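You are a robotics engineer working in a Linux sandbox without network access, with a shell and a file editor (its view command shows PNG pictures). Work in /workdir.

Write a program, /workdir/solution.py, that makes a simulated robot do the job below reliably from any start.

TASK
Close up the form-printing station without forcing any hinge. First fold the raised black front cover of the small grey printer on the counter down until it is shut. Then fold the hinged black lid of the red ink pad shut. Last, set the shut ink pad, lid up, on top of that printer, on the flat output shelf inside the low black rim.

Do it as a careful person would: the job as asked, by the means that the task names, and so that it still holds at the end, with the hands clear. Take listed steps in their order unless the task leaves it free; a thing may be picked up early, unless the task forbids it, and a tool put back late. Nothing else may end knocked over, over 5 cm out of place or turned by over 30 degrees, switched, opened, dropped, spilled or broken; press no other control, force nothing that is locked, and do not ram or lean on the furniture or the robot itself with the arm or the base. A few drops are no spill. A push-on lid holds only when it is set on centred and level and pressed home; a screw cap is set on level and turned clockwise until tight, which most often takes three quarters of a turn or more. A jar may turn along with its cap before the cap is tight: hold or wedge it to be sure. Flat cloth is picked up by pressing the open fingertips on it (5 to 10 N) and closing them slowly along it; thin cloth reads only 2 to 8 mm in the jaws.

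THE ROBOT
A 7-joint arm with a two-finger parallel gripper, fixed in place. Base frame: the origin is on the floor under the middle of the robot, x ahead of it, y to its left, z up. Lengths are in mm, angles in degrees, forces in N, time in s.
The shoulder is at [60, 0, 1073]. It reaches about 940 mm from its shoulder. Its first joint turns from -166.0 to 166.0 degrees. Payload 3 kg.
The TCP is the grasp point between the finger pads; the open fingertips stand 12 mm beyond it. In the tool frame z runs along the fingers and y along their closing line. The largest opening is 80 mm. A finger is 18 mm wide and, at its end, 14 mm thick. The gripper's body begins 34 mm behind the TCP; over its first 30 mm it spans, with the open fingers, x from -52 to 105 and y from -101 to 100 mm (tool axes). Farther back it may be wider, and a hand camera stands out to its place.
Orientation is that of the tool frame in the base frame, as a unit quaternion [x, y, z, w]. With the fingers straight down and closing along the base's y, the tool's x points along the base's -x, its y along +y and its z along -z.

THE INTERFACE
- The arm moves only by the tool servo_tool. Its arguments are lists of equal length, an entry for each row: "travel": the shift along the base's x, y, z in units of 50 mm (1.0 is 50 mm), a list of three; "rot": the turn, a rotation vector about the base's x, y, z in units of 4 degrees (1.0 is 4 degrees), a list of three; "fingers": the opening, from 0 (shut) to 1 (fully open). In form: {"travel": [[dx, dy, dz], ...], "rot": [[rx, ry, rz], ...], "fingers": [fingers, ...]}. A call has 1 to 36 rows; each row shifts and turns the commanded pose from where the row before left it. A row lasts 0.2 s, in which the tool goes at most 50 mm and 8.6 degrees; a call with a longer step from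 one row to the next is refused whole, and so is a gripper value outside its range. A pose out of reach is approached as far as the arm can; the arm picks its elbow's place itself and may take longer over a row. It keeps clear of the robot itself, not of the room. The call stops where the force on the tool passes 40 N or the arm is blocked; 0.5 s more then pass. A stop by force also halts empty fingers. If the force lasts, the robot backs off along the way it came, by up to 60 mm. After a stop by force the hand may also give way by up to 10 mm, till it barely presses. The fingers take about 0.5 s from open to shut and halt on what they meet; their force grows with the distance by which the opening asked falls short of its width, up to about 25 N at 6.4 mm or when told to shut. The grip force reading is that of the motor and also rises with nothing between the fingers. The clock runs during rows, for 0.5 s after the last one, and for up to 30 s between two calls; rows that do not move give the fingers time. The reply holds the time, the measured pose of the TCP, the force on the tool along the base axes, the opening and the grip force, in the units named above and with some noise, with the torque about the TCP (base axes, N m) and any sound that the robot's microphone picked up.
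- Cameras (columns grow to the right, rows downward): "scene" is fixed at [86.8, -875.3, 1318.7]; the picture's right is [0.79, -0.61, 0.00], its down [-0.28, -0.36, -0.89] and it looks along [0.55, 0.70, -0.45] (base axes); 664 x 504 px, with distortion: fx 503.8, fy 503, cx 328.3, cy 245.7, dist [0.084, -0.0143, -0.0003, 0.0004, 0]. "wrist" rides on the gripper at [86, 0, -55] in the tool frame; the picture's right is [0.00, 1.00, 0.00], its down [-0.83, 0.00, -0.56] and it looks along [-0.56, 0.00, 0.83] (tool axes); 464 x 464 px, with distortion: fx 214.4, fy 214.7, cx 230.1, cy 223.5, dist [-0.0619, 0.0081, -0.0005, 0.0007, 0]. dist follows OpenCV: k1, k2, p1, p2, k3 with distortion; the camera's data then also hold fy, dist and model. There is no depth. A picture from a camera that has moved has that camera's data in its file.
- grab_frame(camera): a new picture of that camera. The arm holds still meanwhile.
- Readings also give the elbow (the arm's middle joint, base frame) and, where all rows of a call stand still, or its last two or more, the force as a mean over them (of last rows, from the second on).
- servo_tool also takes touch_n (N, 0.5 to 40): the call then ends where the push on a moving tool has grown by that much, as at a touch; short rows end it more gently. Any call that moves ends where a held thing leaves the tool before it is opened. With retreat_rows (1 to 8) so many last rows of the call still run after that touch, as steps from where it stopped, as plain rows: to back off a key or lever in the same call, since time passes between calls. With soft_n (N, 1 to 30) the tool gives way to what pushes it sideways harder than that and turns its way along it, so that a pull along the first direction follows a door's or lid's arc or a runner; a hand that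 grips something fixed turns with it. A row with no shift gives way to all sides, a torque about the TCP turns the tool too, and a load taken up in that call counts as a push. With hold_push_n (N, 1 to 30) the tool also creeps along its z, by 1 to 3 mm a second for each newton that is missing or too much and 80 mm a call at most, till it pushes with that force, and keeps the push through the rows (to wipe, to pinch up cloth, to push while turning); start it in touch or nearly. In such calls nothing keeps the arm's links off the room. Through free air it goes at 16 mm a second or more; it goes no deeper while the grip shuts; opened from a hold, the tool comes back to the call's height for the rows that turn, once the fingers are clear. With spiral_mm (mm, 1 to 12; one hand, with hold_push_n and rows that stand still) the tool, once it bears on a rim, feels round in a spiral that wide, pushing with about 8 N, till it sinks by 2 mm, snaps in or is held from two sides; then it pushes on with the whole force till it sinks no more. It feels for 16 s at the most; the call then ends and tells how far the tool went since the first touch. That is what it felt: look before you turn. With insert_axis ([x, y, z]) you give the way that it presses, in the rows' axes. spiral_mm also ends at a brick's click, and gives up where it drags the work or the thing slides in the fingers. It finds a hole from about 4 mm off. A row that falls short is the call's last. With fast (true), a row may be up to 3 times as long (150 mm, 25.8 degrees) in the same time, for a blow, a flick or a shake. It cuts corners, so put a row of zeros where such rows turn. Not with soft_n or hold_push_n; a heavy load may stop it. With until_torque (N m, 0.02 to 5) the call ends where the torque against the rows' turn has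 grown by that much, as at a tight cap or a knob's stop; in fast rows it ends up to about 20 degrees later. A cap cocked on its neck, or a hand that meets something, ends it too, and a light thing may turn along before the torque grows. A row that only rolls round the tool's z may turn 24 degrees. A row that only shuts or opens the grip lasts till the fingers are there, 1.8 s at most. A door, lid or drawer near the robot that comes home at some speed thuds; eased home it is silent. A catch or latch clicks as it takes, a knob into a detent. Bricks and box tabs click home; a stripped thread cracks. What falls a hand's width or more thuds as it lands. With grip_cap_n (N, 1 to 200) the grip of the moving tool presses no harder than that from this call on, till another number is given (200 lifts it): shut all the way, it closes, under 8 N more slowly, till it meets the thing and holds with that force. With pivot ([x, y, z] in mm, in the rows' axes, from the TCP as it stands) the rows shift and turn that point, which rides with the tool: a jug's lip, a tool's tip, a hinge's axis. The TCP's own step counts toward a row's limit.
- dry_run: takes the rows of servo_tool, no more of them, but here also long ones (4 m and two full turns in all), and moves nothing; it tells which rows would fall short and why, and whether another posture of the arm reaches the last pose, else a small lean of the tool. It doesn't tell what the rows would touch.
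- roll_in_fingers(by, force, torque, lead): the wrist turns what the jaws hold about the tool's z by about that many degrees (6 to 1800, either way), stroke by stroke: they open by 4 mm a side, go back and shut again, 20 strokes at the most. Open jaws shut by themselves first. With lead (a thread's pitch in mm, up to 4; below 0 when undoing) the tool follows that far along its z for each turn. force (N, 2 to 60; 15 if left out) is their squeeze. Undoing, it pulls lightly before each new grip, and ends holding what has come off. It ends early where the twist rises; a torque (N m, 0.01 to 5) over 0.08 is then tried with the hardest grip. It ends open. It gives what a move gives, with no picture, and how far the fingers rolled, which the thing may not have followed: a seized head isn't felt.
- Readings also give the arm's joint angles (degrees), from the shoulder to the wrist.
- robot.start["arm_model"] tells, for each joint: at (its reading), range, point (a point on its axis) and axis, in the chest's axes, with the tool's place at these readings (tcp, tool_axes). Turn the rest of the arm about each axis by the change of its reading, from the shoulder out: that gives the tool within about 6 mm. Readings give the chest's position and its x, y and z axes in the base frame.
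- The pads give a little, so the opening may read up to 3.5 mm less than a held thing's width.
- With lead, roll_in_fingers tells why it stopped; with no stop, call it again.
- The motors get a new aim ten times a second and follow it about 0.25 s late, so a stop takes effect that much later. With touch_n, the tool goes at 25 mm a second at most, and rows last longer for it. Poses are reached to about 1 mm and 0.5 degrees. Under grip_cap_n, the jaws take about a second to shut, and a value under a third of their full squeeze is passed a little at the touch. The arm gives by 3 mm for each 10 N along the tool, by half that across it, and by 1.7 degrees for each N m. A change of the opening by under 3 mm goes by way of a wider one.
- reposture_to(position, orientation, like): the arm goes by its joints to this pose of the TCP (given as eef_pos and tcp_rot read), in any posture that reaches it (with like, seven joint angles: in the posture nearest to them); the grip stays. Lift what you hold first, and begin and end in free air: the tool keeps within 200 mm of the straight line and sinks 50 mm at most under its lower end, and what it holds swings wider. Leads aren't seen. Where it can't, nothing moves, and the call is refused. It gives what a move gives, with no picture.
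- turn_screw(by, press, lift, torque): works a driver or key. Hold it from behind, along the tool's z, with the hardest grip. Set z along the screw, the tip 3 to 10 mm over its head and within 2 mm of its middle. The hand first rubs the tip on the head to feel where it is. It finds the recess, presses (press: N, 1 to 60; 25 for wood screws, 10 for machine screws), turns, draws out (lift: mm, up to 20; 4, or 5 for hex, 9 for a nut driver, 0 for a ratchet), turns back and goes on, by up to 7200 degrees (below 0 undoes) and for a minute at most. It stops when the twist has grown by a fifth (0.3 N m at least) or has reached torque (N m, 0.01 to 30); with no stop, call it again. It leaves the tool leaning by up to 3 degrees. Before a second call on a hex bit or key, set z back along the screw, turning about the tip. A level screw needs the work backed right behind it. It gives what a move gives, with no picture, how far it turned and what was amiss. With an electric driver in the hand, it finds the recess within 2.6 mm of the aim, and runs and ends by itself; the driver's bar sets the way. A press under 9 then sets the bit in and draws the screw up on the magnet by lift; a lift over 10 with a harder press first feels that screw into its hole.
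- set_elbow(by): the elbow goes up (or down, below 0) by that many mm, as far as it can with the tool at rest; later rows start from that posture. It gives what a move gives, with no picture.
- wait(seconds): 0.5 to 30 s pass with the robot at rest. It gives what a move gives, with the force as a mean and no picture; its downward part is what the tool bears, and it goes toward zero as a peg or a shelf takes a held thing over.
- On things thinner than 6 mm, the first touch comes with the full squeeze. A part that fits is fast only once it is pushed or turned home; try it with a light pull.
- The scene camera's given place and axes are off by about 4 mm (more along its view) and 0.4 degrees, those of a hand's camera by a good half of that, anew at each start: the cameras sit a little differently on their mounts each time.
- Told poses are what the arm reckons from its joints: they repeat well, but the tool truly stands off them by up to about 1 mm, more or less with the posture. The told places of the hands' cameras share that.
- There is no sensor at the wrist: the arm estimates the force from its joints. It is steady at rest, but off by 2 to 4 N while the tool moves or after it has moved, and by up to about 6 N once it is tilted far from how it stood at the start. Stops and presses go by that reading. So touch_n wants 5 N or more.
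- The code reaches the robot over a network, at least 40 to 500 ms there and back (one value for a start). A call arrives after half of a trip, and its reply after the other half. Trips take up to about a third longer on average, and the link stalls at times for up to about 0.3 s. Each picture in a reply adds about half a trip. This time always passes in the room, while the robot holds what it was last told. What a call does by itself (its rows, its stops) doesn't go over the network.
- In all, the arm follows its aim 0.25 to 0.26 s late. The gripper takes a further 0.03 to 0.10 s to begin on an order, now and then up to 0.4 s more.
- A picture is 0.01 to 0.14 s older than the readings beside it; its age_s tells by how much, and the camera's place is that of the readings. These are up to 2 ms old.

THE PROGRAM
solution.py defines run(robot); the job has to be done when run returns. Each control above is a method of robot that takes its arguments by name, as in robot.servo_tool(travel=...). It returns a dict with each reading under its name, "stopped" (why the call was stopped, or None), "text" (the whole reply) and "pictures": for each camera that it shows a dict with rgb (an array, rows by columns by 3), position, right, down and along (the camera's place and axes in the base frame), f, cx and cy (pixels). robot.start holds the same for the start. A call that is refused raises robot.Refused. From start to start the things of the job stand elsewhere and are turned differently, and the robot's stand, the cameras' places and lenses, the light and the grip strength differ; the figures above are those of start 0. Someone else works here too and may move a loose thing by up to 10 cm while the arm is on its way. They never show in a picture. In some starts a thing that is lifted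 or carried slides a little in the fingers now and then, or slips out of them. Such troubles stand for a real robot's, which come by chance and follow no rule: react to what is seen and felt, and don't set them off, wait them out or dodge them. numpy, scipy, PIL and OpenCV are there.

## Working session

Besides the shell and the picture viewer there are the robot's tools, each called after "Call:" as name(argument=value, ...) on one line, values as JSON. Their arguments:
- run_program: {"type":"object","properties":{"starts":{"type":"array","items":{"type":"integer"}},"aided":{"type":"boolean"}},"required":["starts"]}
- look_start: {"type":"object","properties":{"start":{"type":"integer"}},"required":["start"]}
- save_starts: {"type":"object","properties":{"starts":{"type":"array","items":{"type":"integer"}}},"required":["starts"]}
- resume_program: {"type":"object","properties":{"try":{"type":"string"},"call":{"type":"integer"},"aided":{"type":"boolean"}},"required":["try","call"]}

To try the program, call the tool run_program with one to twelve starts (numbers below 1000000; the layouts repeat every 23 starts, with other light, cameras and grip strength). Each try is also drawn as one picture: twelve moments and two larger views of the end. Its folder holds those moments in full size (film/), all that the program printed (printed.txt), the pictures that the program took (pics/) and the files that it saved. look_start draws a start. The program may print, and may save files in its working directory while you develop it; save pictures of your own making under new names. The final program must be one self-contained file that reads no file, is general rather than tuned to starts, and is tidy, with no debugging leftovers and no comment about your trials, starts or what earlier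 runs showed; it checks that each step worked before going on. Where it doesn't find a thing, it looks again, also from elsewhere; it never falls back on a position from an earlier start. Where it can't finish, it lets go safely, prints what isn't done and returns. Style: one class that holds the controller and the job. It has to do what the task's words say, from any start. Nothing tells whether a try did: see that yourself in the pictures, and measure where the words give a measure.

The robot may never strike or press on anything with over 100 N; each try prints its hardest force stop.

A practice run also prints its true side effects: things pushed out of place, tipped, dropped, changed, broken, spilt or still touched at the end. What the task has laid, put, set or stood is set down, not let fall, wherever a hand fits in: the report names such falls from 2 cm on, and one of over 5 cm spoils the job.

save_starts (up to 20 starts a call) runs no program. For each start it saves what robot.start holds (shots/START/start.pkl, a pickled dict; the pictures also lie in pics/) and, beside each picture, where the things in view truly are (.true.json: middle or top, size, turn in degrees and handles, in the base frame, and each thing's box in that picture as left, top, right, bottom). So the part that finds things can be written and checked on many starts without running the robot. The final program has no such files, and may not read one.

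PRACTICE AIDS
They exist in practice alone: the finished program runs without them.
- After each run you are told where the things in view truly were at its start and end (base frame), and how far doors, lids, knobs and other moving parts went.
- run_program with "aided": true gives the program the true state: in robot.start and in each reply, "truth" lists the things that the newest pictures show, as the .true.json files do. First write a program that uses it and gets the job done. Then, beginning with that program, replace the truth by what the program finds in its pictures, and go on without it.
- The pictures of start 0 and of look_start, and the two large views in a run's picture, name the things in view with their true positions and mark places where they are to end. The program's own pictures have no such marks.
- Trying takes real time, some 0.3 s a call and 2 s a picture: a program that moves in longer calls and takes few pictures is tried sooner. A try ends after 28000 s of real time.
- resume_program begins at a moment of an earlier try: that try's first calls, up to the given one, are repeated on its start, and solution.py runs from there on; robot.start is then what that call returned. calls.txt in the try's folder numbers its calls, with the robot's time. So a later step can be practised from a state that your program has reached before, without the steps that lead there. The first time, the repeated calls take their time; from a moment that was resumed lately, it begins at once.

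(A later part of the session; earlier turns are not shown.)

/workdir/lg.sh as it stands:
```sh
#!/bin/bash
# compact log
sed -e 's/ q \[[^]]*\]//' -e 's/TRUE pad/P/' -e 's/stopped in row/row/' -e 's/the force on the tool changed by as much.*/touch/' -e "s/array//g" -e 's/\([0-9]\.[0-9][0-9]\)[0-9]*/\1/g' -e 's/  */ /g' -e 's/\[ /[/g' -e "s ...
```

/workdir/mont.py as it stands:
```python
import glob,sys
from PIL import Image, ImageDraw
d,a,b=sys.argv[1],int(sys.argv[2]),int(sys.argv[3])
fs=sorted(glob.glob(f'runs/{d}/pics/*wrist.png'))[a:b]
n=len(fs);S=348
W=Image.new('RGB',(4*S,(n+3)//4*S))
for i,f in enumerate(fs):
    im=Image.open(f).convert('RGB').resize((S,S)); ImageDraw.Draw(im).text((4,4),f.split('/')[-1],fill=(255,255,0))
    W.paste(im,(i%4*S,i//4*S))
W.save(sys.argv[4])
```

View /workdir/m314.png

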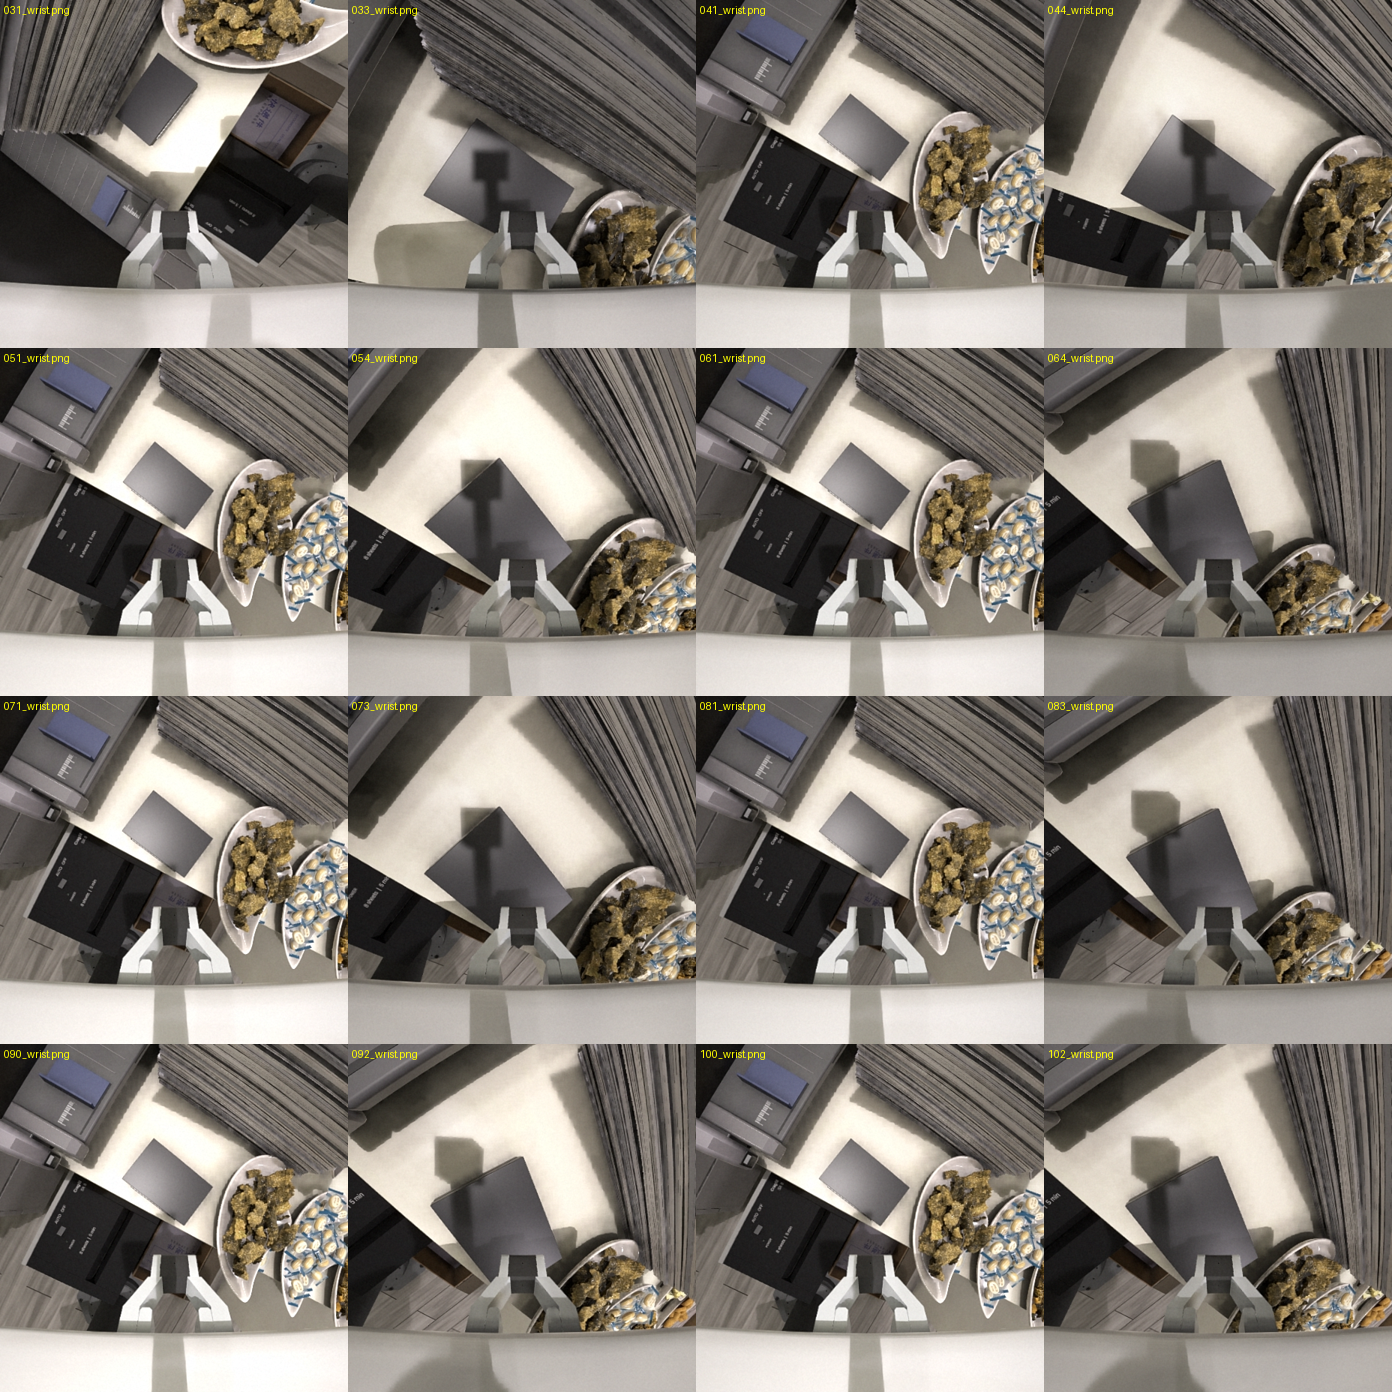

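View /workdir/runs/032_start314/film.png

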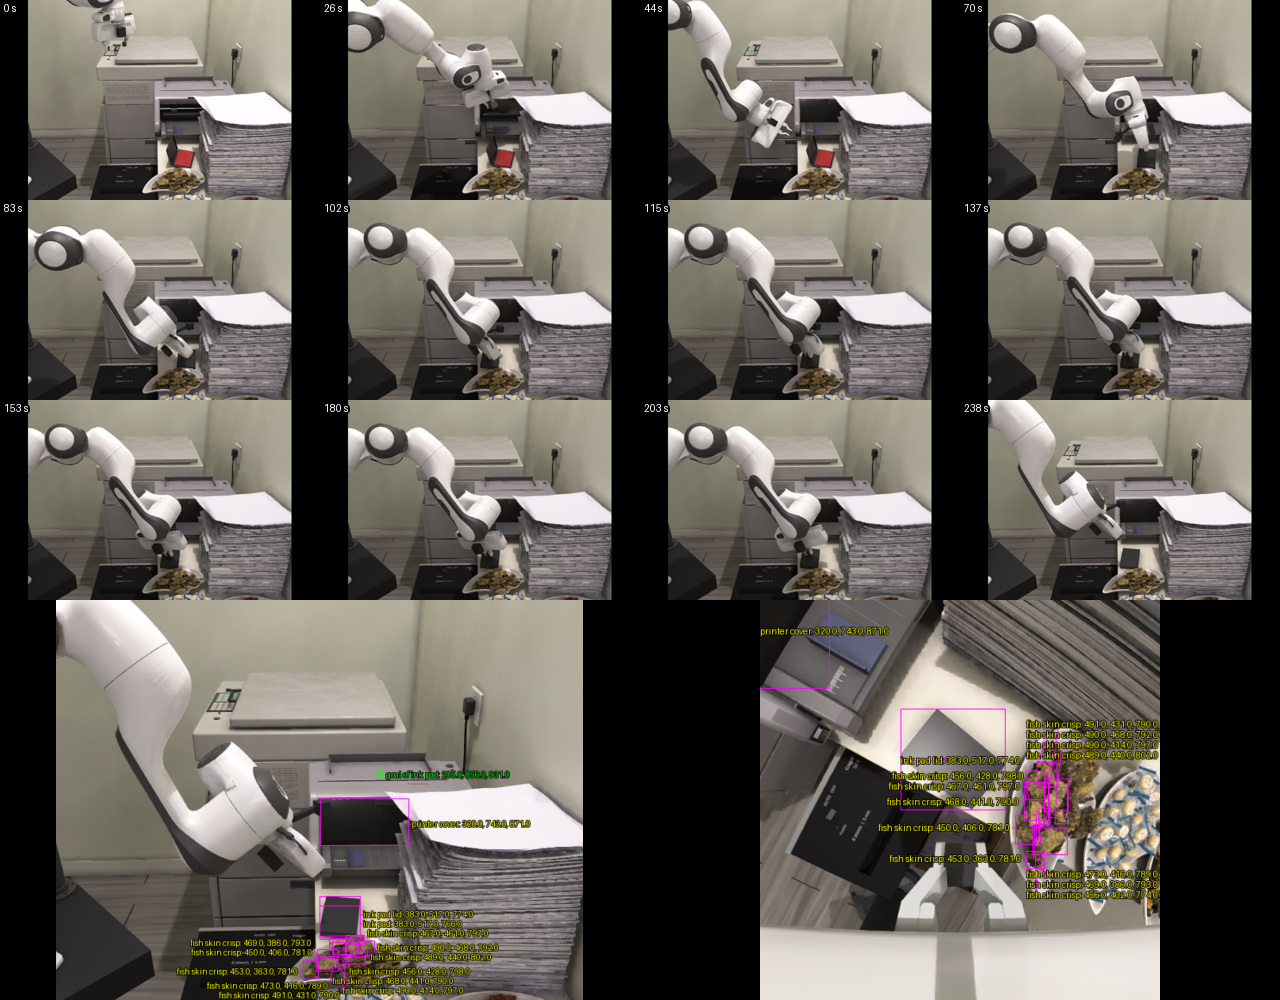

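View /workdir/runs/032_start312/film.png

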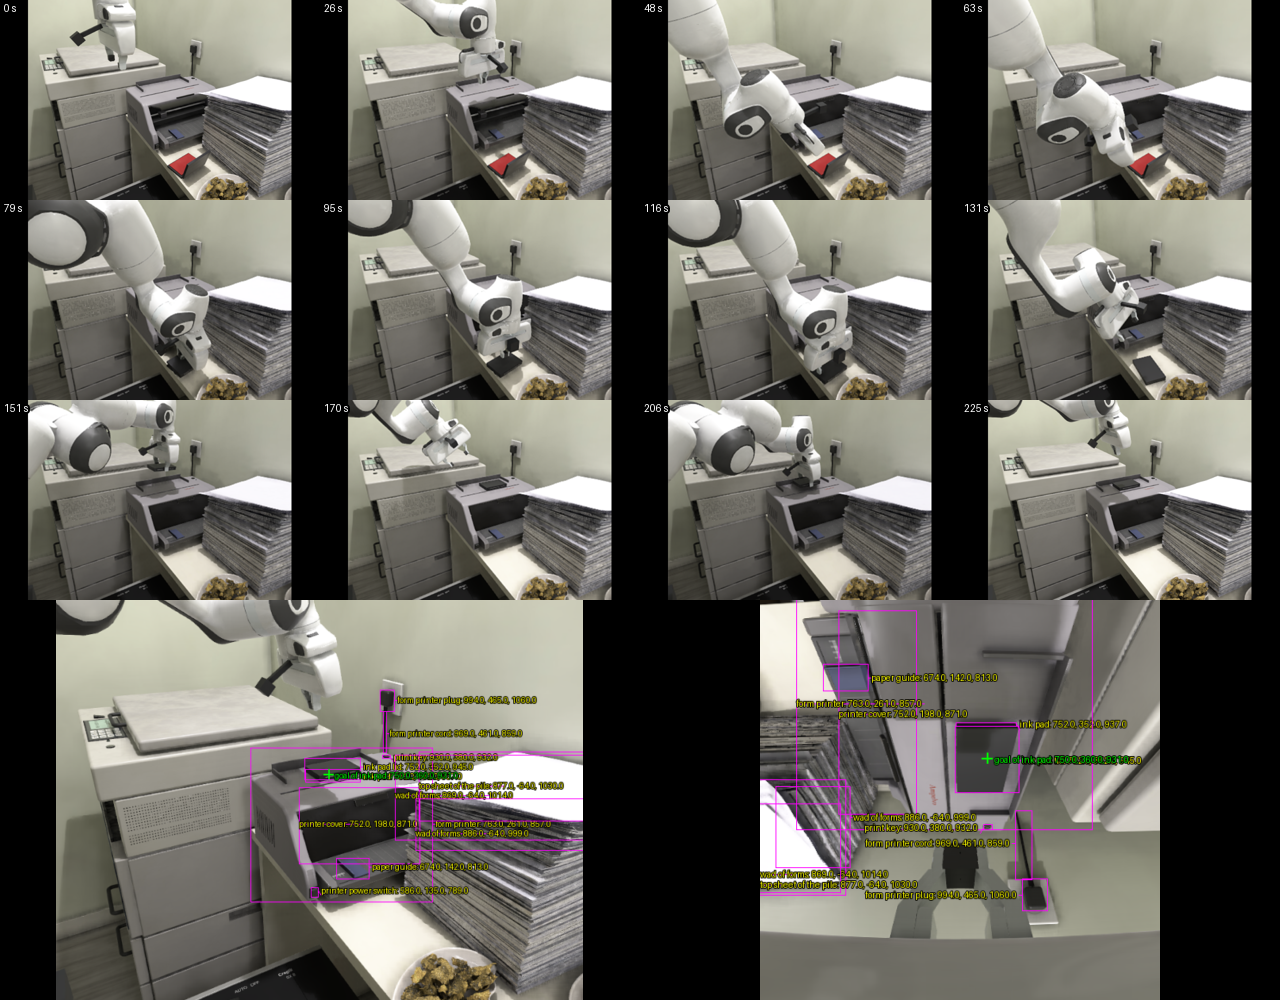

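```bash
cd /workdir && python3 mont.py 032_start312 10 22 m312.png; ls runs/032_start312/film; cat > probe.py <<'E'
import pickle
def run(robot):
    s=robot.start
    print({k:v for k,v in s.items() if k not in('pictures','truth','arm_model')})
    pickle.dump(s,open('start.pkl','wb'))
E
cp probe.py solution.py; cat hook*.py | head -60; ls
```

```text
00_0s.png
01_26s.png
02_48s.png
03_63s.png
04_79s.png
05_95s.png
06_116s.png
07_131s.png
08_151s.png
09_170s.png
10_206s.png
11_225s.png
# test hook: the first carry loses the pad at a chosen place
_pc=Dbg.carry
def _carry(s,path):
    s.n=getattr(s,'n',0)+1
    if s.n>1: return _pc(s,path)
    key=min(WHERE,key=lambda k:np.hypot(*(s.origin[:2]-k)))
    x,z=WHERE.get(key,(230,1030));_p('hook',key,x,z)
    i=int(np.argmin([np.hypot(p[0]-x,p[2]-z) for p,R in path]))
    f=s.follow
    def cut(path,rest=1,**k):
        del s.follow
        s.follow(path[:i-1],rest=0);s.gap=77;s.follow(path[i-1:i+1],rest=2);s.gap=0;s.follow([s.pose()],rest=3);return 'lost'
    s.follow=cut
    return _pc(s,path)
Dbg.carry=_carry
WHERE={(802,376):(230,1020),(750,226):(230,930),(374,-749):(100,1040),(801,325):(30,1040),(833,-229):(-40,1040)}
# test hook: first try reaches less far behind the lid, or draws the open pad out
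_lo=Dbg.lid_options
def _opts(s,pad):
    s.k=getattr(s,'k',0)+1
    a=np.linspace(pad['angle'],0,13)
    if s.k>1: return _lo(s,pad)
    if MODE=='tip': return s.fold_options(s.lid(pad),a,np.interp(a,[0,35,75],(46,52,66)),[(0,0),(-30,4),(30,4)],s.cover_boxes())
    return iter(())
Dbg.lid_options=_opts
Dbg.shelve_pad=lambda s:None
# test hook: the last millimetres of a fold in single steps
_mv=Dbg.move
def _move(s,goal,step,**k):
    if step!=0.4: return _mv(s,goal,step,**k)
    rows=s.line(s.pose(),goal,0.8)
    for r in rows[:11]:
        s.follow([r],rest=1)
        if abs(np.array(s.reading['contact_force'])).max()>9:break
    return 'touch'
Dbg.move=_move
Dbg.shelve_pad=lambda s:None
# data collection: the open pad from every viewpoint
def _work(s):
    s.find_station(); s.cover_angle=100
    C=s.box(*FREE_COUNTER)[0]; pad=None
    for i in (0,1,2):
        s.tag=f'c{i}'; v=s.look(C,C+COUNTER_EYES[i])
        if v and not pad: pad=StationCloser.spot_pad(s,v,FREE_COUNTER); s.pad=dict(pad,angle=105)
    for i,e in enumerate(LID_EYES):
        s.tag=f'l{i}'; s.look(pad['foot']+35*UP,pad['foot']+e)
    s.tag='up'; s.look(np.array([-100,0,1200.]),np.array([-100,-300,1350.]),[-90,90])
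Dbg.work=_work
a.txt
b.txt
ba.pkl
ba.py
base_exp.py
dbg.py
e1.py
e2.py
e3.py
e4.py
e40.py
e41.py
e42.py
e5.py
e6.py
e7.py
e8.py
ed.py
exp.py
hook.py
hook2.py
hook3.py
hook4.py
kin.py
lg.sh
lib.py
m307.png
m312.png
m314.png
mc.py
mc1.txt
mc11.txt
mc12.txt
mont.py
pics
probe.py
pv.py
runs
shots
sm.sh
sol.py
sol_v1.py
sol_v2.py
sol_v3.py
sol_v4.py
sol_v5.py
sol_v6.py
solution.py
st6.pkl
start0
t1.py
t10.py
t11.py
t12.py
t13.py
t14.py
t15.py
t16.py
t17.py
t18.py
t19.py
t2.py
t20.py
t21.py
t22.py
t3.py
t30.py
t31.py
t32.py
t33.py
t34.py
t4.py
t5.py
t6.py
t7.py
t8.py
t9.py
t_plan.py
t_pr.py
tab.py
v
```

View /workdir/m312.png

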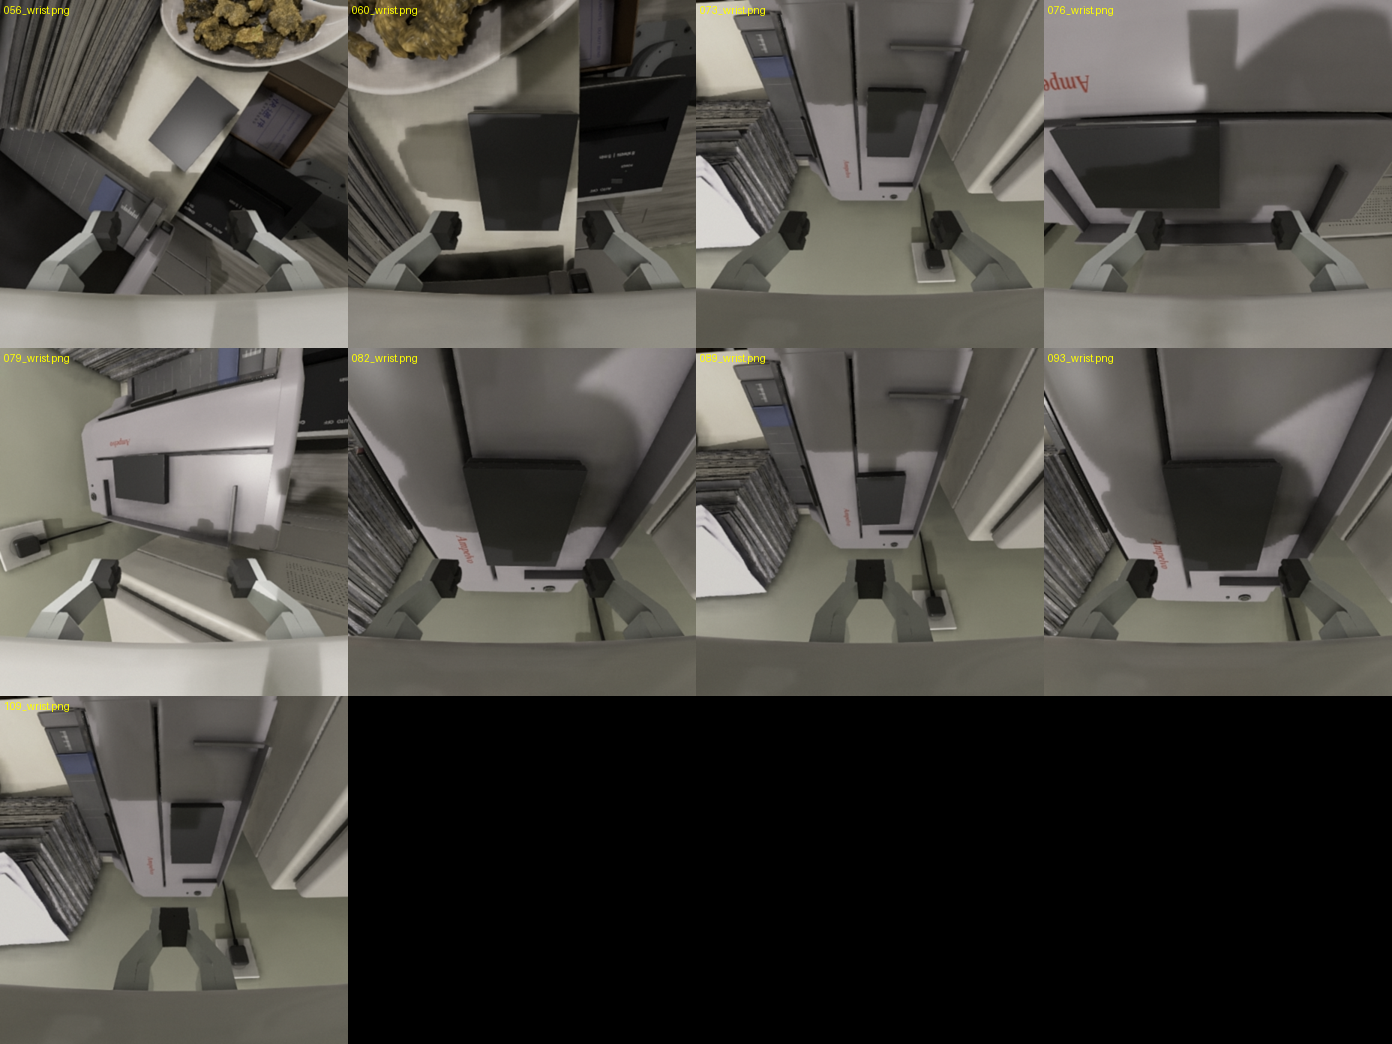

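Call:
resume_program(try="032_start314", call=46, aided=true)

```text
start 314: the program ran to its end; ended at 118 s after 0 calls; force stops 0; side effects: none; picture: runs/033_start314/film.png
truly, at the start (base frame, mm): printer cover middle [340.0, 722.0, 937.0], turned to 80.0 degrees (shut 0.0, open 135.0); ink pad lid middle [378.0, 531.0, 802.0], turned to 105.1 degrees (shut 0.0, open 178.0); ink pad middle [423.0, 556.0, 766.0], turned 119.0 degrees; printer output shelf top [205.0, 856.0, 931.0], turned -45.0 degrees; copy key middle [-290.0, 728.0, 986.0], slid to -0.0 (shut 0.0, open 2.0); printer power switch middle [248.0, 581.0, 789.0], turned to -12.0 degrees (shut -12.0, open 12.0)
truly, at the end (base frame, mm): printer cover middle [320.0, 743.0, 871.0], turned to -0.0 degrees (shut 0.0, open 135.0); ink pad lid middle [383.0, 517.0, 774.0], turned to -0.0 degrees (shut 0.0, open 178.0); ink pad middle [383.0, 517.0, 766.0], turned 127.0 degrees; printer output shelf top [205.0, 856.0, 931.0], turned -45.0 degrees; fish skin crisp middle [456.0, 428.0, 798.0], turned -108.0 degrees; fish skin crisp middle [467.0, 461.0, 797.0], turned -110.0 degrees; fish skin crisp middle [468.0, 441.0, 790.0], turned -117.0 degrees; fish skin crisp middle [450.0, 406.0, 781.0], turned -96.0 degrees; fish skin crisp middle [473.0, 416.0, 789.0], turned -127.0 degrees; fish skin crisp middle [489.0, 440.0, 802.0], turned -127.0 degrees; fish skin crisp middle [469.0, 386.0, 793.0], turned -153.0 degrees; fish skin crisp middle [456.0, 402.0, 774.0], turned -124.0 degrees; fish skin crisp middle [490.0, 414.0, 797.0], turned -103.0 degrees; fish skin crisp middle [490.0, 468.0, 792.0], turned -104.0 degrees; fish skin crisp middle [453.0, 363.0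, 781.0], turned -92.0 degrees; fish skin crisp middle [491.0, 431.0, 790.0], turned -119.0 degrees
truly, parts that move: printer cover turns from 0 (shut) to 135 (open) degrees: 80 at the start, -0 to 80 on the way, -0 at the end; ink pad lid turns from 0 (shut) to 178 (open) degrees: 105.1 at the start, -0 to 105.1 on the way, -0 at the end; copy key slides from 0 (shut) to 2 (open) mm: -0 at the start, -0 to -0 on the way, -0 at the end; printer power switch turns from -12 (shut) to 12 (open) degrees: -12 at the start, -12 to -12 on the way, -12 at the end; paper guide slides from 0 (shut) to 34 (open) mm: 0 at the start, 0 to 0 on the way, 0 at the end; print key slides from 0 (shut) to 2 (open) mm: -0 at the start, -0 to -0 on the way, -0 at the end
{'stopped': None, 'text': 'taken', 'time': 118.2, 'eef_pos': [349.9, 450.7, 909.9], 'tcp_rot': [0.758, 0.592, 0.252, -0.111], 'contact_force': [1.4, 0.2, -4.0], 'moment': [-0.02, -0.06, 0.02], 'finger_gap': 0.0, 'finger_force': 26.2, 'joint angles': [58.1, 15.8, -13.4, 128.7, -111.3, -12.7, -94.7], 'elbow': [163.0, 129.0, 1354.9], 'chest position': [-0.1, 0.2, 1073.0], 'chest axes': [[1.0, 0.0, 0.0], [0.0, 1.0, 0.0], [0.0, 0.0, 1.0]], 'taken': ''}
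```

```bash
cd /workdir && cat > probe.py <<'E'
import pickle
def run(robot):
    s=robot.start
    print({k:v for k,v in s.items() if k in('time','stopped','text','eef_pos','tcp_rot','contact_force','finger_gap','finger_force','heard','joint angles')})
    g=robot.grab_frame(camera='wrist'); robot.grab_frame(camera='scene')
    print([t for t in g.get('truth') or [] if 'ink' in t['name']])
    pickle.dump(s,open('start.pkl','wb'))
E
cp probe.py solution.py
```

```text
(no output)
```

Call:
resume_program(try="032_start312", call=49, aided=true)

```text
start 312: the program ran to its end; ended at 152 s after 2 calls; force stops 0; side effects: ink pad is still touched; ink pad lid is still touched; picture: runs/034_start312/film.png
truly, at the start (base frame, mm): printer cover middle [752.0, 170.0, 937.0], turned to 80.0 degrees (shut 0.0, open 135.0); ink pad lid middle [650.0, -29.0, 802.0], turned to 105.1 degrees (shut 0.0, open 178.0); ink pad middle [640.0, 22.0, 766.0], turned -169.0 degrees; printer output shelf top [750.0, 360.0, 931.0], turned -90.0 degrees; printer power switch middle [586.0, 135.0, 789.0], turned to -12.0 degrees (shut -12.0, open 12.0); paper guide middle [674.0, 142.0, 813.0], slid to 0.0 (shut 0.0, open 34.0)
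truly, at the end (base frame, mm): printer cover middle [752.0, 198.0, 871.0], turned to -0.0 degrees (shut 0.0, open 135.0); ink pad lid middle [727.0, 352.0, 1035.0], turned to 0.1 degrees (shut 0.0, open 178.0); ink pad middle [726.0, 352.0, 1026.0], turned -180.0 degrees; printer output shelf top [750.0, 360.0, 931.0], turned -90.0 degrees; form printer middle [763.0, 261.0, 857.0], turned -90.0 degrees; print key middle [930.0, 380.0, 932.0], slid to -0.0 (shut 0.0, open 2.0); form printer plug middle [994.0, 465.0, 1060.0], turned -90.0 degrees; paper guide middle [674.0, 142.0, 813.0], slid to 0.0 (shut 0.0, open 34.0); form printer cord middle [969.0, 461.0, 859.0]; printer power switch middle [586.0, 135.0, 789.0], turned to -12.0 degrees (shut -12.0, open 12.0); wad of forms middle [869.0, -64.0, 1014.0], turned -90.0 degrees; top sheet of the pile middle [877.0, -64.0, 1030.0], its own corners [[765.0, 71.0, 1005.0], [757.0, -190.0, 1056.0], [988.0, -198.0, 1058.0], [997.0, 66.0, 1027.0]], 100% lying open; wad of forms middle [872.0, -54.0, 944.0], turned -90.0 degrees
truly, parts that move: printer cover turns from 0 (shut) to 135 (open) degrees: 80 at the start, -0 to 80 on the way, -0 at the end; ink pad lid turns from 0 (shut) to 178 (open) degrees: 105.1 at the start, -0 to 105.1 on the way, 0.1 at the end; printer power switch turns from -12 (shut) to 12 (open) degrees: -12 at the start, -12 to -12 on the way, -12 at the end; paper guide slides from 0 (shut) to 34 (open) mm: 0 at the start, 0 to 0 on the way, 0 at the end; print key slides from 0 (shut) to 2 (open) mm: -0 at the start, -0 to -0 on the way, -0 at the end
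{'stopped': None, 'text': "time: 151.3\neef_pos: [724.4, 351.5, 1035.0]\ntcp_rot: [-0.003, 0.999, -0.002, -0.043]\ncontact_force: [0.9, 0.2, -0.9]\nmean force: [1.12, 0.05, -0.81]\nmoment: [-0.13, 0.15, 0.06]\nfinger_gap: 71.4\nfinger_force: 38.7\njoint angles: [13.3, 49.9, 27.7, 51.6, -18.4, 86.7, 34.2]\nelbow: [332.0, 104.2, 1221.2]\njoints allow a turn about the tool's z of: [90.0, -250.0]\nchest position: [-0.1, 0.1, 1072.8]\nchest axes: [[1.0, 0.0, 0.0], [0.0, 1.0, 0.0], [0.0, 0.0, 1.0]]", 'time': 151.3, 'eef_pos': [724.4, 351.5, 1035.0], 'tcp_rot': [-0.003, 0.999, -0.002, -0.043], 'contact_force': [0.9, 0.2, -0.9], 'finger_gap': 71.4, 'finger_force': 38.7, 'joint angles': [13.3, 49.9, 27.7, 51.6, -18.4, 86.7, 34.2]}
[{'name': 'ink pad lid', 'centre': [727.0, 352.0, 1035.0], 'handles': [[726.0, 388.0, 1032.0]], 'moves': 'turns', 'axis': [1.0, 0.01, -0.07], 'pivot': [726.0, 315.0, 1029.0], 'now': 0.1, 'shut_open': [0.0, 178.0]}, {'name': 'ink pad', 'centre': [726.0, 352.0, 1026.0], 'size': [110.0, 72.0, 11.0], 'yaw': -180.0, 'tilt': 4, 'foot_top_z': [1016.0, 1037.0]}]
```

Call:
resume_program(try="032_start312", call=50, aided=true)

```text
start 312: the program ran to its end; ended at 156 s after 2 calls; force stops 0; side effects: ink pad is still touched; ink pad lid is still touched; picture: runs/035_start312/film.png
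truly, at the start (base frame, mm): printer cover middle [752.0, 170.0, 937.0], turned to 80.0 degrees (shut 0.0, open 135.0); ink pad lid middle [650.0, -29.0, 802.0], turned to 105.1 degrees (shut 0.0, open 178.0); ink pad middle [640.0, 22.0, 766.0], turned -169.0 degrees; printer output shelf top [750.0, 360.0, 931.0], turned -90.0 degrees; printer power switch middle [586.0, 135.0, 789.0], turned to -12.0 degrees (shut -12.0, open 12.0); paper guide middle [674.0, 142.0, 813.0], slid to 0.0 (shut 0.0, open 34.0)
truly, at the end (base frame, mm): printer cover middle [752.0, 198.0, 871.0], turned to -0.0 degrees (shut 0.0, open 135.0); ink pad lid middle [727.0, 352.0, 957.0], turned to 0.1 degrees (shut 0.0, open 178.0); ink pad middle [726.0, 352.0, 949.0], turned 180.0 degrees; printer output shelf top [750.0, 360.0, 931.0], turned -90.0 degrees; form printer middle [763.0, 261.0, 857.0], turned -90.0 degrees; print key middle [930.0, 380.0, 932.0], slid to -0.0 (shut 0.0, open 2.0); paper guide middle [674.0, 142.0, 813.0], slid to 0.0 (shut 0.0, open 34.0); form printer cord middle [969.0, 461.0, 859.0]; form printer plug middle [994.0, 465.0, 1060.0], turned -90.0 degrees; printer power switch middle [586.0, 135.0, 789.0], turned to -12.0 degrees (shut -12.0, open 12.0); wad of forms middle [872.0, -54.0, 944.0], turned -90.0 degrees; wad of forms middle [869.0, -64.0, 1014.0], turned -90.0 degrees; wad of forms middle [872.0, -54.0, 922.0], turned -90.0 degrees; wad of forms middle [874.0, -55.0, 900.0], turned -90.0 degrees; wad of forms middle [875.0, -58.0, 970.0], turned -90.0 degrees; top sheet of the pile middle [877.0, -64.0, 1030.0], its own corners [[765.0, 71.0, 1005.0], [757.0, -190.0, 1056.0], [988.0, -198.0, 1058.0], [997.0, 66.0, 1027.0]], 100%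 lying open
truly, parts that move: printer cover turns from 0 (shut) to 135 (open) degrees: 80 at the start, -0 to 80 on the way, -0 at the end; ink pad lid turns from 0 (shut) to 178 (open) degrees: 105.1 at the start, 0.1 to 105.1 on the way, 0.1 at the end; printer power switch turns from -12 (shut) to 12 (open) degrees: -12 at the start, -12 to -12 on the way, -12 at the end; paper guide slides from 0 (shut) to 34 (open) mm: 0 at the start, 0 to 0 on the way, 0 at the end; print key slides from 0 (shut) to 2 (open) mm: -0 at the start, -0 to -0 on the way, -0 at the end
{'stopped': None, 'text': "time: 155.4\neef_pos: [724.4, 351.8, 957.7]\ntcp_rot: [0.002, 0.999, -0.002, -0.043]\ncontact_force: [1.7, -0.1, -1.2]\nmoment: [0.15, 0.03, 0.05]\nfinger_gap: 71.4\nfinger_force: 38.7\njoint angles: [10.5, 51.8, 29.2, 60.8, -20.8, 76.8, 36.4]\nelbow: [341.1, 93.0, 1211.9]\njoints allow a turn about the tool's z of: [90.0, -250.0]\nchest position: [-0.1, 0.1, 1072.8]\nchest axes: [[1.0, 0.0, 0.0], [0.0, 1.0, 0.0], [0.0, 0.0, 1.0]]", 'time': 155.4, 'eef_pos': [724.4, 351.8, 957.7], 'tcp_rot': [0.002, 0.999, -0.002, -0.043], 'contact_force': [1.7, -0.1, -1.2], 'finger_gap': 71.4, 'finger_force': 38.7, 'joint angles': [10.5, 51.8, 29.2, 60.8, -20.8, 76.8, 36.4]}
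[{'name': 'ink pad lid', 'centre': [727.0, 352.0, 957.0], 'handles': [[727.0, 388.0, 955.0]], 'moves': 'turns', 'axis': [1.0, 0.0, -0.07], 'pivot': [726.0, 316.0, 952.0], 'now': 0.1, 'shut_open': [0.0, 178.0]}, {'name': 'ink pad', 'centre': [726.0, 352.0, 949.0], 'size': [110.0, 72.0, 11.0], 'yaw': 180.0, 'tilt': 4, 'foot_top_z': [939.0, 959.0]}]
```

Call:
resume_program(try="032_start312", call=66, aided=true)

```text
start 312: the program ran to its end; ended at 186 s after 2 calls; force stops 0; side effects: ink pad was dropped, not set down; ink pad was let fall 6 cm into its place; picture: runs/036_start312/film.png
truly, at the start (base frame, mm): printer cover middle [752.0, 170.0, 937.0], turned to 80.0 degrees (shut 0.0, open 135.0); ink pad lid middle [650.0, -29.0, 802.0], turned to 105.1 degrees (shut 0.0, open 178.0); ink pad middle [640.0, 22.0, 766.0], turned -169.0 degrees; printer output shelf top [750.0, 360.0, 931.0], turned -90.0 degrees; printer power switch middle [586.0, 135.0, 789.0], turned to -12.0 degrees (shut -12.0, open 12.0); paper guide middle [674.0, 142.0, 813.0], slid to 0.0 (shut 0.0, open 34.0)
truly, at the end (base frame, mm): printer cover middle [752.0, 198.0, 871.0], turned to -0.0 degrees (shut 0.0, open 135.0); ink pad lid middle [776.0, 335.0, 945.0], turned to -0.0 degrees (shut 0.0, open 178.0); ink pad middle [776.0, 335.0, 937.0], turned -178.0 degrees; printer output shelf top [750.0, 360.0, 931.0], turned -90.0 degrees; print key middle [930.0, 380.0, 932.0], slid to -0.0 (shut 0.0, open 2.0); form printer middle [763.0, 261.0, 857.0], turned -90.0 degrees; form printer plug middle [994.0, 465.0, 1060.0], turned -90.0 degrees; form printer cord middle [969.0, 461.0, 859.0]; paper guide middle [674.0, 142.0,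 813.0], slid to 0.0 (shut 0.0, open 34.0); printer power switch middle [586.0, 135.0, 789.0], turned to -12.0 degrees (shut -12.0, open 12.0); wad of forms middle [869.0, -64.0, 1014.0], turned -90.0 degrees; top sheet of the pile middle [877.0, -64.0, 1030.0], its own corners [[765.0, 71.0, 1005.0], [757.0, -190.0, 1056.0], [988.0, -198.0, 1058.0], [997.0, 66.0, 1027.0]], 100% lying open; wad of forms middle [872.0, -54.0, 944.0], turned -90.0 degrees; wad of forms middle [886.0, -64.0, 999.0], turned -90.0 degrees; wad of forms middle [882.0, -61.0, 986.0], turned -90.0 degrees; wad of forms middle [875.0, -58.0, 970.0], turned -90.0 degrees
truly, parts that move: printer cover turns from 0 (shut) to 135 (open) degrees: 80 at the start, -0 to 80 on the way, -0 at the end; ink pad lid turns from 0 (shut) to 178 (open) degrees: 105.1 at the start, -0 to 105.1 on the way, -0 at the end; printer power switch turns from -12 (shut) to 12 (open) degrees: -12 at the start, -12 to -12 on the way, -12 at the end; paper guide slides from 0 (shut) to 34 (open) mm: 0 at the start, 0 to 0 on the way, 0 at the end; copier lid turns from 0 (shut) to 80 (open) degrees: -0 at the start, -0 to -0 on the way, -0 at the end; copy key slides from 0 (shut) to 2 (open) mm: -0 at the start, -0 to -0 on the way, -0 at the end; print key slides from 0 (shut) to 2 (open) mm: -0 at the start, -0 to -0 on the way, -0 at the end
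{'stopped': 'stopped in row 11: the held thing left the tool; the commanded pose is now the measured one', 'text': "time: 185.1\neef_pos: [765.7, 343.3, 1033.8]\ntcp_rot: [0.0, 0.996, 0.003, 0.091]\ncontact_force: [0.4, 1.9, 2.1]\nmoment: [-0.23, -0.1, -0.13]\nfinger_gap: 0.0\nfinger_force: 30.0\njoint angles: [9.4, 45.2, 28.5, 63.6, -26.7, 67.2, 37.6]\nelbow: [325.1, 84.0, 1243.9]\njoints allow a turn about the tool's z of: [90.0, -250.0]\nchest position: [-0.4, 0.2, 1072.8]\nchest axes: [[1.0, 0.0001, 0.0002], [-0.0001, 1.0, -0.0001], [-0.0002, 0.0001, 1.0]]\nheard: thud\nstopped in row 11: the held thing left the tool; the commanded pose is now the measured one", 'time': 185.1, 'eef_pos': [765.7, 343.3, 1033.8], 'tcp_rot': [0.0, 0.996, 0.003, 0.091], 'contact_force': [0.4, 1.9, 2.1], 'finger_gap': 0.0, 'finger_force': 30.0, 'joint angles': [9.4, 45.2, 28.5, 63.6, -26.7, 67.2, 37.6], 'heard': 'thud'}
[{'name': 'ink pad lid', 'centre': [776.0, 335.0, 945.0], 'handles': [[776.0, 371.0, 943.0]], 'moves': 'turns', 'axis': [1.0, 0.03, 0.0], 'pivot': [777.0, 299.0, 939.0], 'now': -0.0, 'shut_open': [0.0, 178.0]}, {'name': 'ink pad', 'centre': [776.0, 335.0, 937.0], 'size': [110.0, 72.0, 11.0], 'yaw': -178.0, 'tilt': 0, 'foot_top_z': [931.0, 942.0]}]
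```

Call:
resume_program(try="031_start307", call=60, aided=true)

```text
start 307: the program ran to its end; ended at 216 s after 2 calls; force stops 0; side effects: none; picture: runs/037_start307/film.png
truly, at the start (base frame, mm): printer cover middle [270.0, -752.0, 937.0], turned to 80.0 degrees (shut 0.0, open 135.0); ink pad lid middle [144.0, -673.0, 802.0], turned to 105.1 degrees (shut 0.0, open 178.0); ink pad middle [92.0, -674.0, 766.0], turned -89.0 degrees; printer output shelf top [460.0, -750.0, 931.0], turned -180.0 degrees; fish skin crisp middle [-20.0, -625.0, 798.0], turned 117.0 degrees
truly, at the end (base frame, mm): printer cover middle [298.0, -752.0, 871.0], turned to -0.0 degrees (shut 0.0, open 135.0); ink pad lid middle [452.0, -753.0, 945.0], turned to -0.0 degrees (shut 0.0, open 178.0); ink pad middle [452.0, -753.0, 937.0], turned -90.0 degrees; printer output shelf top [460.0, -750.0, 931.0], turned 180.0 degrees; form printer middle [361.0, -763.0, 857.0], turned 180.0 degrees; print key middle [480.0, -930.0, 932.0], slid to -0.0 (shut 0.0, open 2.0); form printer plug middle [565.0, -994.0, 1060.0], turned 180.0 degrees; form printer cord middle [562.0, -969.0, 859.0]; paper guide middle [243.0, -674.0, 813.0], slid to 0.0 (shut 0.0, open 34.0); printer power switch middle [235.0, -586.0, 789.0], turned to -12.0 degrees (shut -12.0, open 12.0); wad of forms middle [37.0, -869.0, 1014.0], turned -180.0 degrees; top sheet of the pile middle [36.0, -877.0, 1030.0], its own corners [[171.0, -765.0, 1005.0], [-90.0, -757.0, 1056.0], [-98.0, -988.0, 1058.0], [166.0, -997.0, 1027.0]], 100% lying open; wad of forms middle [46.0, -872.0, 944.0], turned 180.0 degrees; wad of forms middle [37.0, -886.0, 999.0], turned -180.0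 degrees; wad of forms middle [39.0, -882.0, 986.0], turned -180.0 degrees; wad of forms middle [42.0, -875.0, 970.0], turned 180.0 degrees
truly, parts that move: printer cover turns from 0 (shut) to 135 (open) degrees: 80 at the start, -0 to 80 on the way, -0 at the end; ink pad lid turns from 0 (shut) to 178 (open) degrees: 105.1 at the start, -0 to 105.1 on the way, -0 at the end; paper guide slides from 0 (shut) to 34 (open) mm: 0 at the start, 0 to 0 on the way, 0 at the end; printer power switch turns from -12 (shut) to 12 (open) degrees: -12 at the start, -12 to -12 on the way, -12 at the end; print key slides from 0 (shut) to 2 (open) mm: -0 at the start, -0 to -0 on the way, -0 at the end
{'stopped': 'stopped in row 32: the held thing left the tool; the commanded pose is now the measured one', 'text': "time: 215.1\neef_pos: [450.8, -748.7, 1033.6]\ntcp_rot: [-0.673, 0.675, -0.214, -0.212]\ncontact_force: [1.0, 2.7, 1.7]\nmean force: [1.03, 2.29, 1.09]\nmoment: [-0.17, -0.06, 0.15]\nfinger_gap: 0.0\nfinger_force: 33.4\njoint angles: [-79.2, 48.5, 30.1, 66.4, -53.8, 46.7, -123.6]\nelbow: [154.0, -270.8, 1229.0]\njoints allow a turn about the tool's z of: [280.0, -90.0]\nchest position: [0.1, 0.0, 1073.1]\nchest axes: [[1.0, 0.0, 0.0], [0.0, 1.0, 0.0], [0.0, 0.0, 1.0]]\nstopped in row 32: the held thing left the tool; the commanded pose is now the measured one", 'time': 215.1, 'eef_pos': [450.8, -748.7, 1033.6], 'tcp_rot': [-0.673, 0.675, -0.214, -0.212], 'contact_force': [1.0, 2.7, 1.7], 'finger_gap': 0.0, 'finger_force': 33.4, 'joint angles': [-79.2, 48.5, 30.1, 66.4, -53.8, 46.7, -123.6]}
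[{'name': 'ink pad lid', 'centre': [452.0, -753.0, 945.0], 'handles': [[416.0, -753.0, 943.0]], 'moves': 'turns', 'axis': [0.0, 1.0, 0.0], 'pivot': [489.0, -753.0, 939.0], 'now': -0.0, 'shut_open': [0.0, 178.0]}, {'name': 'ink pad', 'centre': [452.0, -753.0, 937.0], 'size': [110.0, 72.0, 11.0], 'yaw': -90.0, 'tilt': 0, 'foot_top_z': [931.0, 942.0]}]
```

```bash
cd /workdir && grep -l "left the tool\|held thing" runs/*/log.txt | head -40; for d in $(grep -l "held thing" runs/*/log.txt | cut -d/ -f2 | tail -14); do echo == $d; ./lg.sh $d 230 | grep -B2 -A1 "held thing" | cut -c1-230; done
```

```text
runs/009_start0/log.txt
runs/012_start27/log.txt
runs/021_start45/log.txt
runs/026_start107/log.txt
runs/026_start108/log.txt
runs/027_start6/log.txt
== 009_start0
 t76.8 n9 {touch_n: 7} at [213.7 -82.7 775.4] F [1.1 -0.8 1.8] gap 80.0 P [213.5 -82.7 766. ] yaw -45 tilt 0 lid -0.0 cov -0.0 
 t78.5 n1 at [213.1 -82.5 775.5] F [-0.2 -0.6 2. ] gap 71.8 P [212.8 -82. 766. ] yaw -45 tilt 0 lid -0.0 cov -0.0 
 t81.0 n5 at [213.1 -82.9 815.4] F [-0.1 -0.4 1. ] gap 0.0 P [215. -81.3 766. ] yaw -46 tilt 0 lid -0.0 cov -0.0 STOP row 6: the held thing left the tool; the commanded pose is now the measured one
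 t83.2 n6 at [254.7 -184.4 909.7] F [0.4 0.7 0.2] gap 0.0 P [215. -81.3 766. ] yaw -46 tilt 0 lid -0.0 cov -0.0 
== 012_start27
 t87.6 n1 at [208.3 -125.4 775.9] F [1.6 0.8 1.9] gap 71.7 P [199.5 -106.5 766. ] yaw -66 tilt 0 lid -0.0 cov -0.0 
 t89.4 n5 at [208.6 -125.7 815.5] F [-1.9 1.3 -2.6] gap 71.7 P [200.2 -107.2 805. ] yaw -66 tilt 0 lid 0.0 cov -0.0 
 t91.7 n35 at [208.3 -126.5 908.6] F [-0.8 0.7 1. ] gap 0.0 P [106.5 -334.8 562. ] yaw 12 tilt 178 lid -0.0 cov -0.0 HEARD thud STOP row 9: the held thing left the tool; the commanded pose is now the measured one
 t93.5 n4 at [254.6 -183.7 909.4] F [-0.7 0.4 -0.3] gap 0.0 P [106.5 -334.8 562. ] yaw 12 tilt 178 lid -0.0 cov -0.0 
== 021_start45
 t84.6 n1 at [217.4 -121.4 773.7] F [-0.9 -1.2 0.7] gap 71.8 P [217.3 -121.8 766. ] yaw 158 tilt 0 lid -0.0 cov -0.0 
hook (750, 226) 230 930
 t86.9 n17 at [219.8 -116.4 813.2] F [-0.8 -0.3 0.9] gap 0.0 P [219.3 -121.8 766. ] yaw 160 tilt 0 lid -0.0 cov -0.0 STOP row 8: the held thing left the tool; the commanded pose is now the measured one
 t89.8 n2 at [230.5 -95.2 923. ] F [-0.2 0.1 -0.6] gap 77.1 P [219.3 -121.8 766. ] yaw 160 tilt 0 lid -0.0 cov -0.0 
--
 t108.7 n9 {touch_n: 7} at [218.4 -120.2 773.7] F [-0. -1.8 2.9] gap 79.8 P [219.3 -121.8 766. ] yaw 160 tilt 0 lid -0.0 cov -0.0 
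 t110.5 n1 at [218.3 -120.4 773.7] F [-1.3 -3.7 4.3] gap 71.8 P [219.3 -120.8 766. ] yaw 161 tilt 0 lid -0.0 cov -0.0 
 t115.9 n45 at [230.8 -94.1 974.2] F [0.8 -1.5 1.1] gap 0.0 P [228.5 -97.9 766. ] yaw 91 tilt 0 lid -0.0 cov -0.0 HEARD thud STOP row 24: the held thing left the tool; the commanded pose is now the measured on
 t121.7 n23 at [276.8 -160.7 913.8] F [0.9 1.1 -0.7] gap 0.0 P [228.5 -97.9 766. ] yaw 91 tilt 0 lid -0.0 cov -0.0 
--
 t183.2 n9 {touch_n: 7} at [230.8 -111. 774.4] F [0.9 -0.5 -0.1] gap 80.2 P [229.4 -111.9 766. ] yaw 170 tilt 0 lid -0.0 cov -0.0 
 t185.0 n1 at [230.7 -111. 774.4] F [1. -0.3 0.2] gap 71.4 P [229.4 -110.9 766. ] yaw 170 tilt 0 lid -0.0 cov -0.0 
 t197.8 n52 at [-127.3 -25.3 1034.7] F [0.7 -0.5 -0.9] gap 0.0 P [-126.9 -29.8 937. ] yaw -97 tilt 0 lid -0.0 cov -0.0 STOP row 27: the held thing left the tool; the commanded pose is now the measured on
 t200.4 n7 at [-62.4 -71.6 1104.2] F [0.7 -0.9 3.2] gap 0.0 P [-126.9 -29.8 937. ] yaw -97 tilt 0 lid -0.0 cov -0.0 
== 026_start107
 t150.8 n9 {touch_n: 7} at [231.2 -113. 775.9] F [-1.3 0.5 0.7] gap 79.7 P [231.1 -112.6 766. ] yaw 168 tilt 0 lid -0.0 cov -0.0 
 t152.6 n1 at [231. -113. 775.9] F [-0.6 0.2 -0.1] gap 71.8 P [230.4 -113.3 766. ] yaw 168 tilt 0 lid -0.0 cov -0.0 
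 t154.7 n94 at [230.2 -112. 815.4] F [-0.9 1.5 -0.3] gap 0.0 P [229.7 -114.1 766. ] yaw 167 tilt 0 lid 6.4 cov -0.0 STOP row 7: the held thing left the tool; the commanded pose is now the measured one
 t157.1 n6 at [278.4 -161.8 916.2] F [-1. 0.4 0.9] gap 0.0 P [229.7 -114.1 766. ] yaw 167 tilt 0 lid 6.4 cov -0.0 
== 026_start108
 t131.1 n9 {touch_n: 7} at [227.7 -108.5 775.6] F [-1.1 -1.1 1.9] gap 79.6 P [227.4 -109. 766. ] yaw -165 tilt 0 lid -0.0 cov -0.0 
 t133.0 n1 at [227.5 -109. 775.6] F [-0.6 -0.5 2.1] gap 71.7 P [227.4 -109. 766. ] yaw -165 tilt 0 lid -0.0 cov -0.0 
 t139.3 n47 at [229.2 -99.5 1002.7] F [0.9 -0.8 1.4] gap 0.0 P [234.6 -99.1 766. ] yaw -89 tilt 0 lid -0.0 cov -0.0 HEARD thud STOP row 25: the held thing left the tool; the commanded pose is now the measured on
 t141.8 n6 at [223. -192.2 906.8] F [-0.8 -0.6 1. ] gap 0.0 P [234.6 -99.1 766. ] yaw -89 tilt 0 lid -0.0 cov -0.0 
== 027_start6
 t115.3 n9 {touch_n: 7} at [230.9 -108.3 775.2] F [1.1 -0.2 0.7] gap 79.5 P [231. -107.6 766. ] yaw -162 tilt 0 lid -0.0 cov -0.0 
 t116.9 n1 at [231.1 -107.6 775.5] F [1.1 -1.1 0.3] gap 71.8 P [232. -107.6 766. ] yaw -162 tilt 0 lid -0.0 cov -0.0 
 t122.2 n43 at [228.5 -114.5 970.4] F [-0.1 -0.1 -1.1] gap 0.0 P [244.9 -117.6 766. ] yaw -110 tilt 0 lid -0.0 cov -0.0 STOP row 23: the held thing left the tool; the commanded pose is now the measured on
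 t124.5 n6 at [190.9 -184. 907.9] F [0.3 -0.2 0.5] gap 0.0 P [244.9 -117.6 766. ] yaw -110 tilt 0 lid -0.0 cov -0.0 
```

```bash
cd /workdir && tail -5 runs/036_start312/calls.txt; cat > probe2.py <<'E'
import numpy as np
def run(robot):
    s=robot.start
    def show(r):
        T={t['name']:t for t in r.get('truth') or []}
        p=T.get('ink pad',{});l=T.get('ink pad lid',{})
        print(r['time'],r['eef_pos'],r['finger_gap'],r['finger_force'],p.get('centre'),p.get('yaw'),p.get('tilt'),l.get('centre'),l.get('now'),l.get('axis'),r.get('heard'),r['stopped'])
    show(s); print(s['tcp_rot'])
    show(robot.grab_frame(camera='wrist'))
    for i in range(8):
        r=robot.servo_tool(travel=[[0,0,0.24]],rot=[[0,0,0]],fingers=[0]);show(r)
    for i in range(6):
        r=robot.wait(seconds=1);show(r)
    robot.grab_frame(camera='wrist')
E
cp probe2.py solution.py
```

```text
64 180.8 s servo_tool
65 182.4 s servo_tool
66 185.1 s servo_tool
67 185.3 s grab_frame
68 185.6 s grab_frame
```

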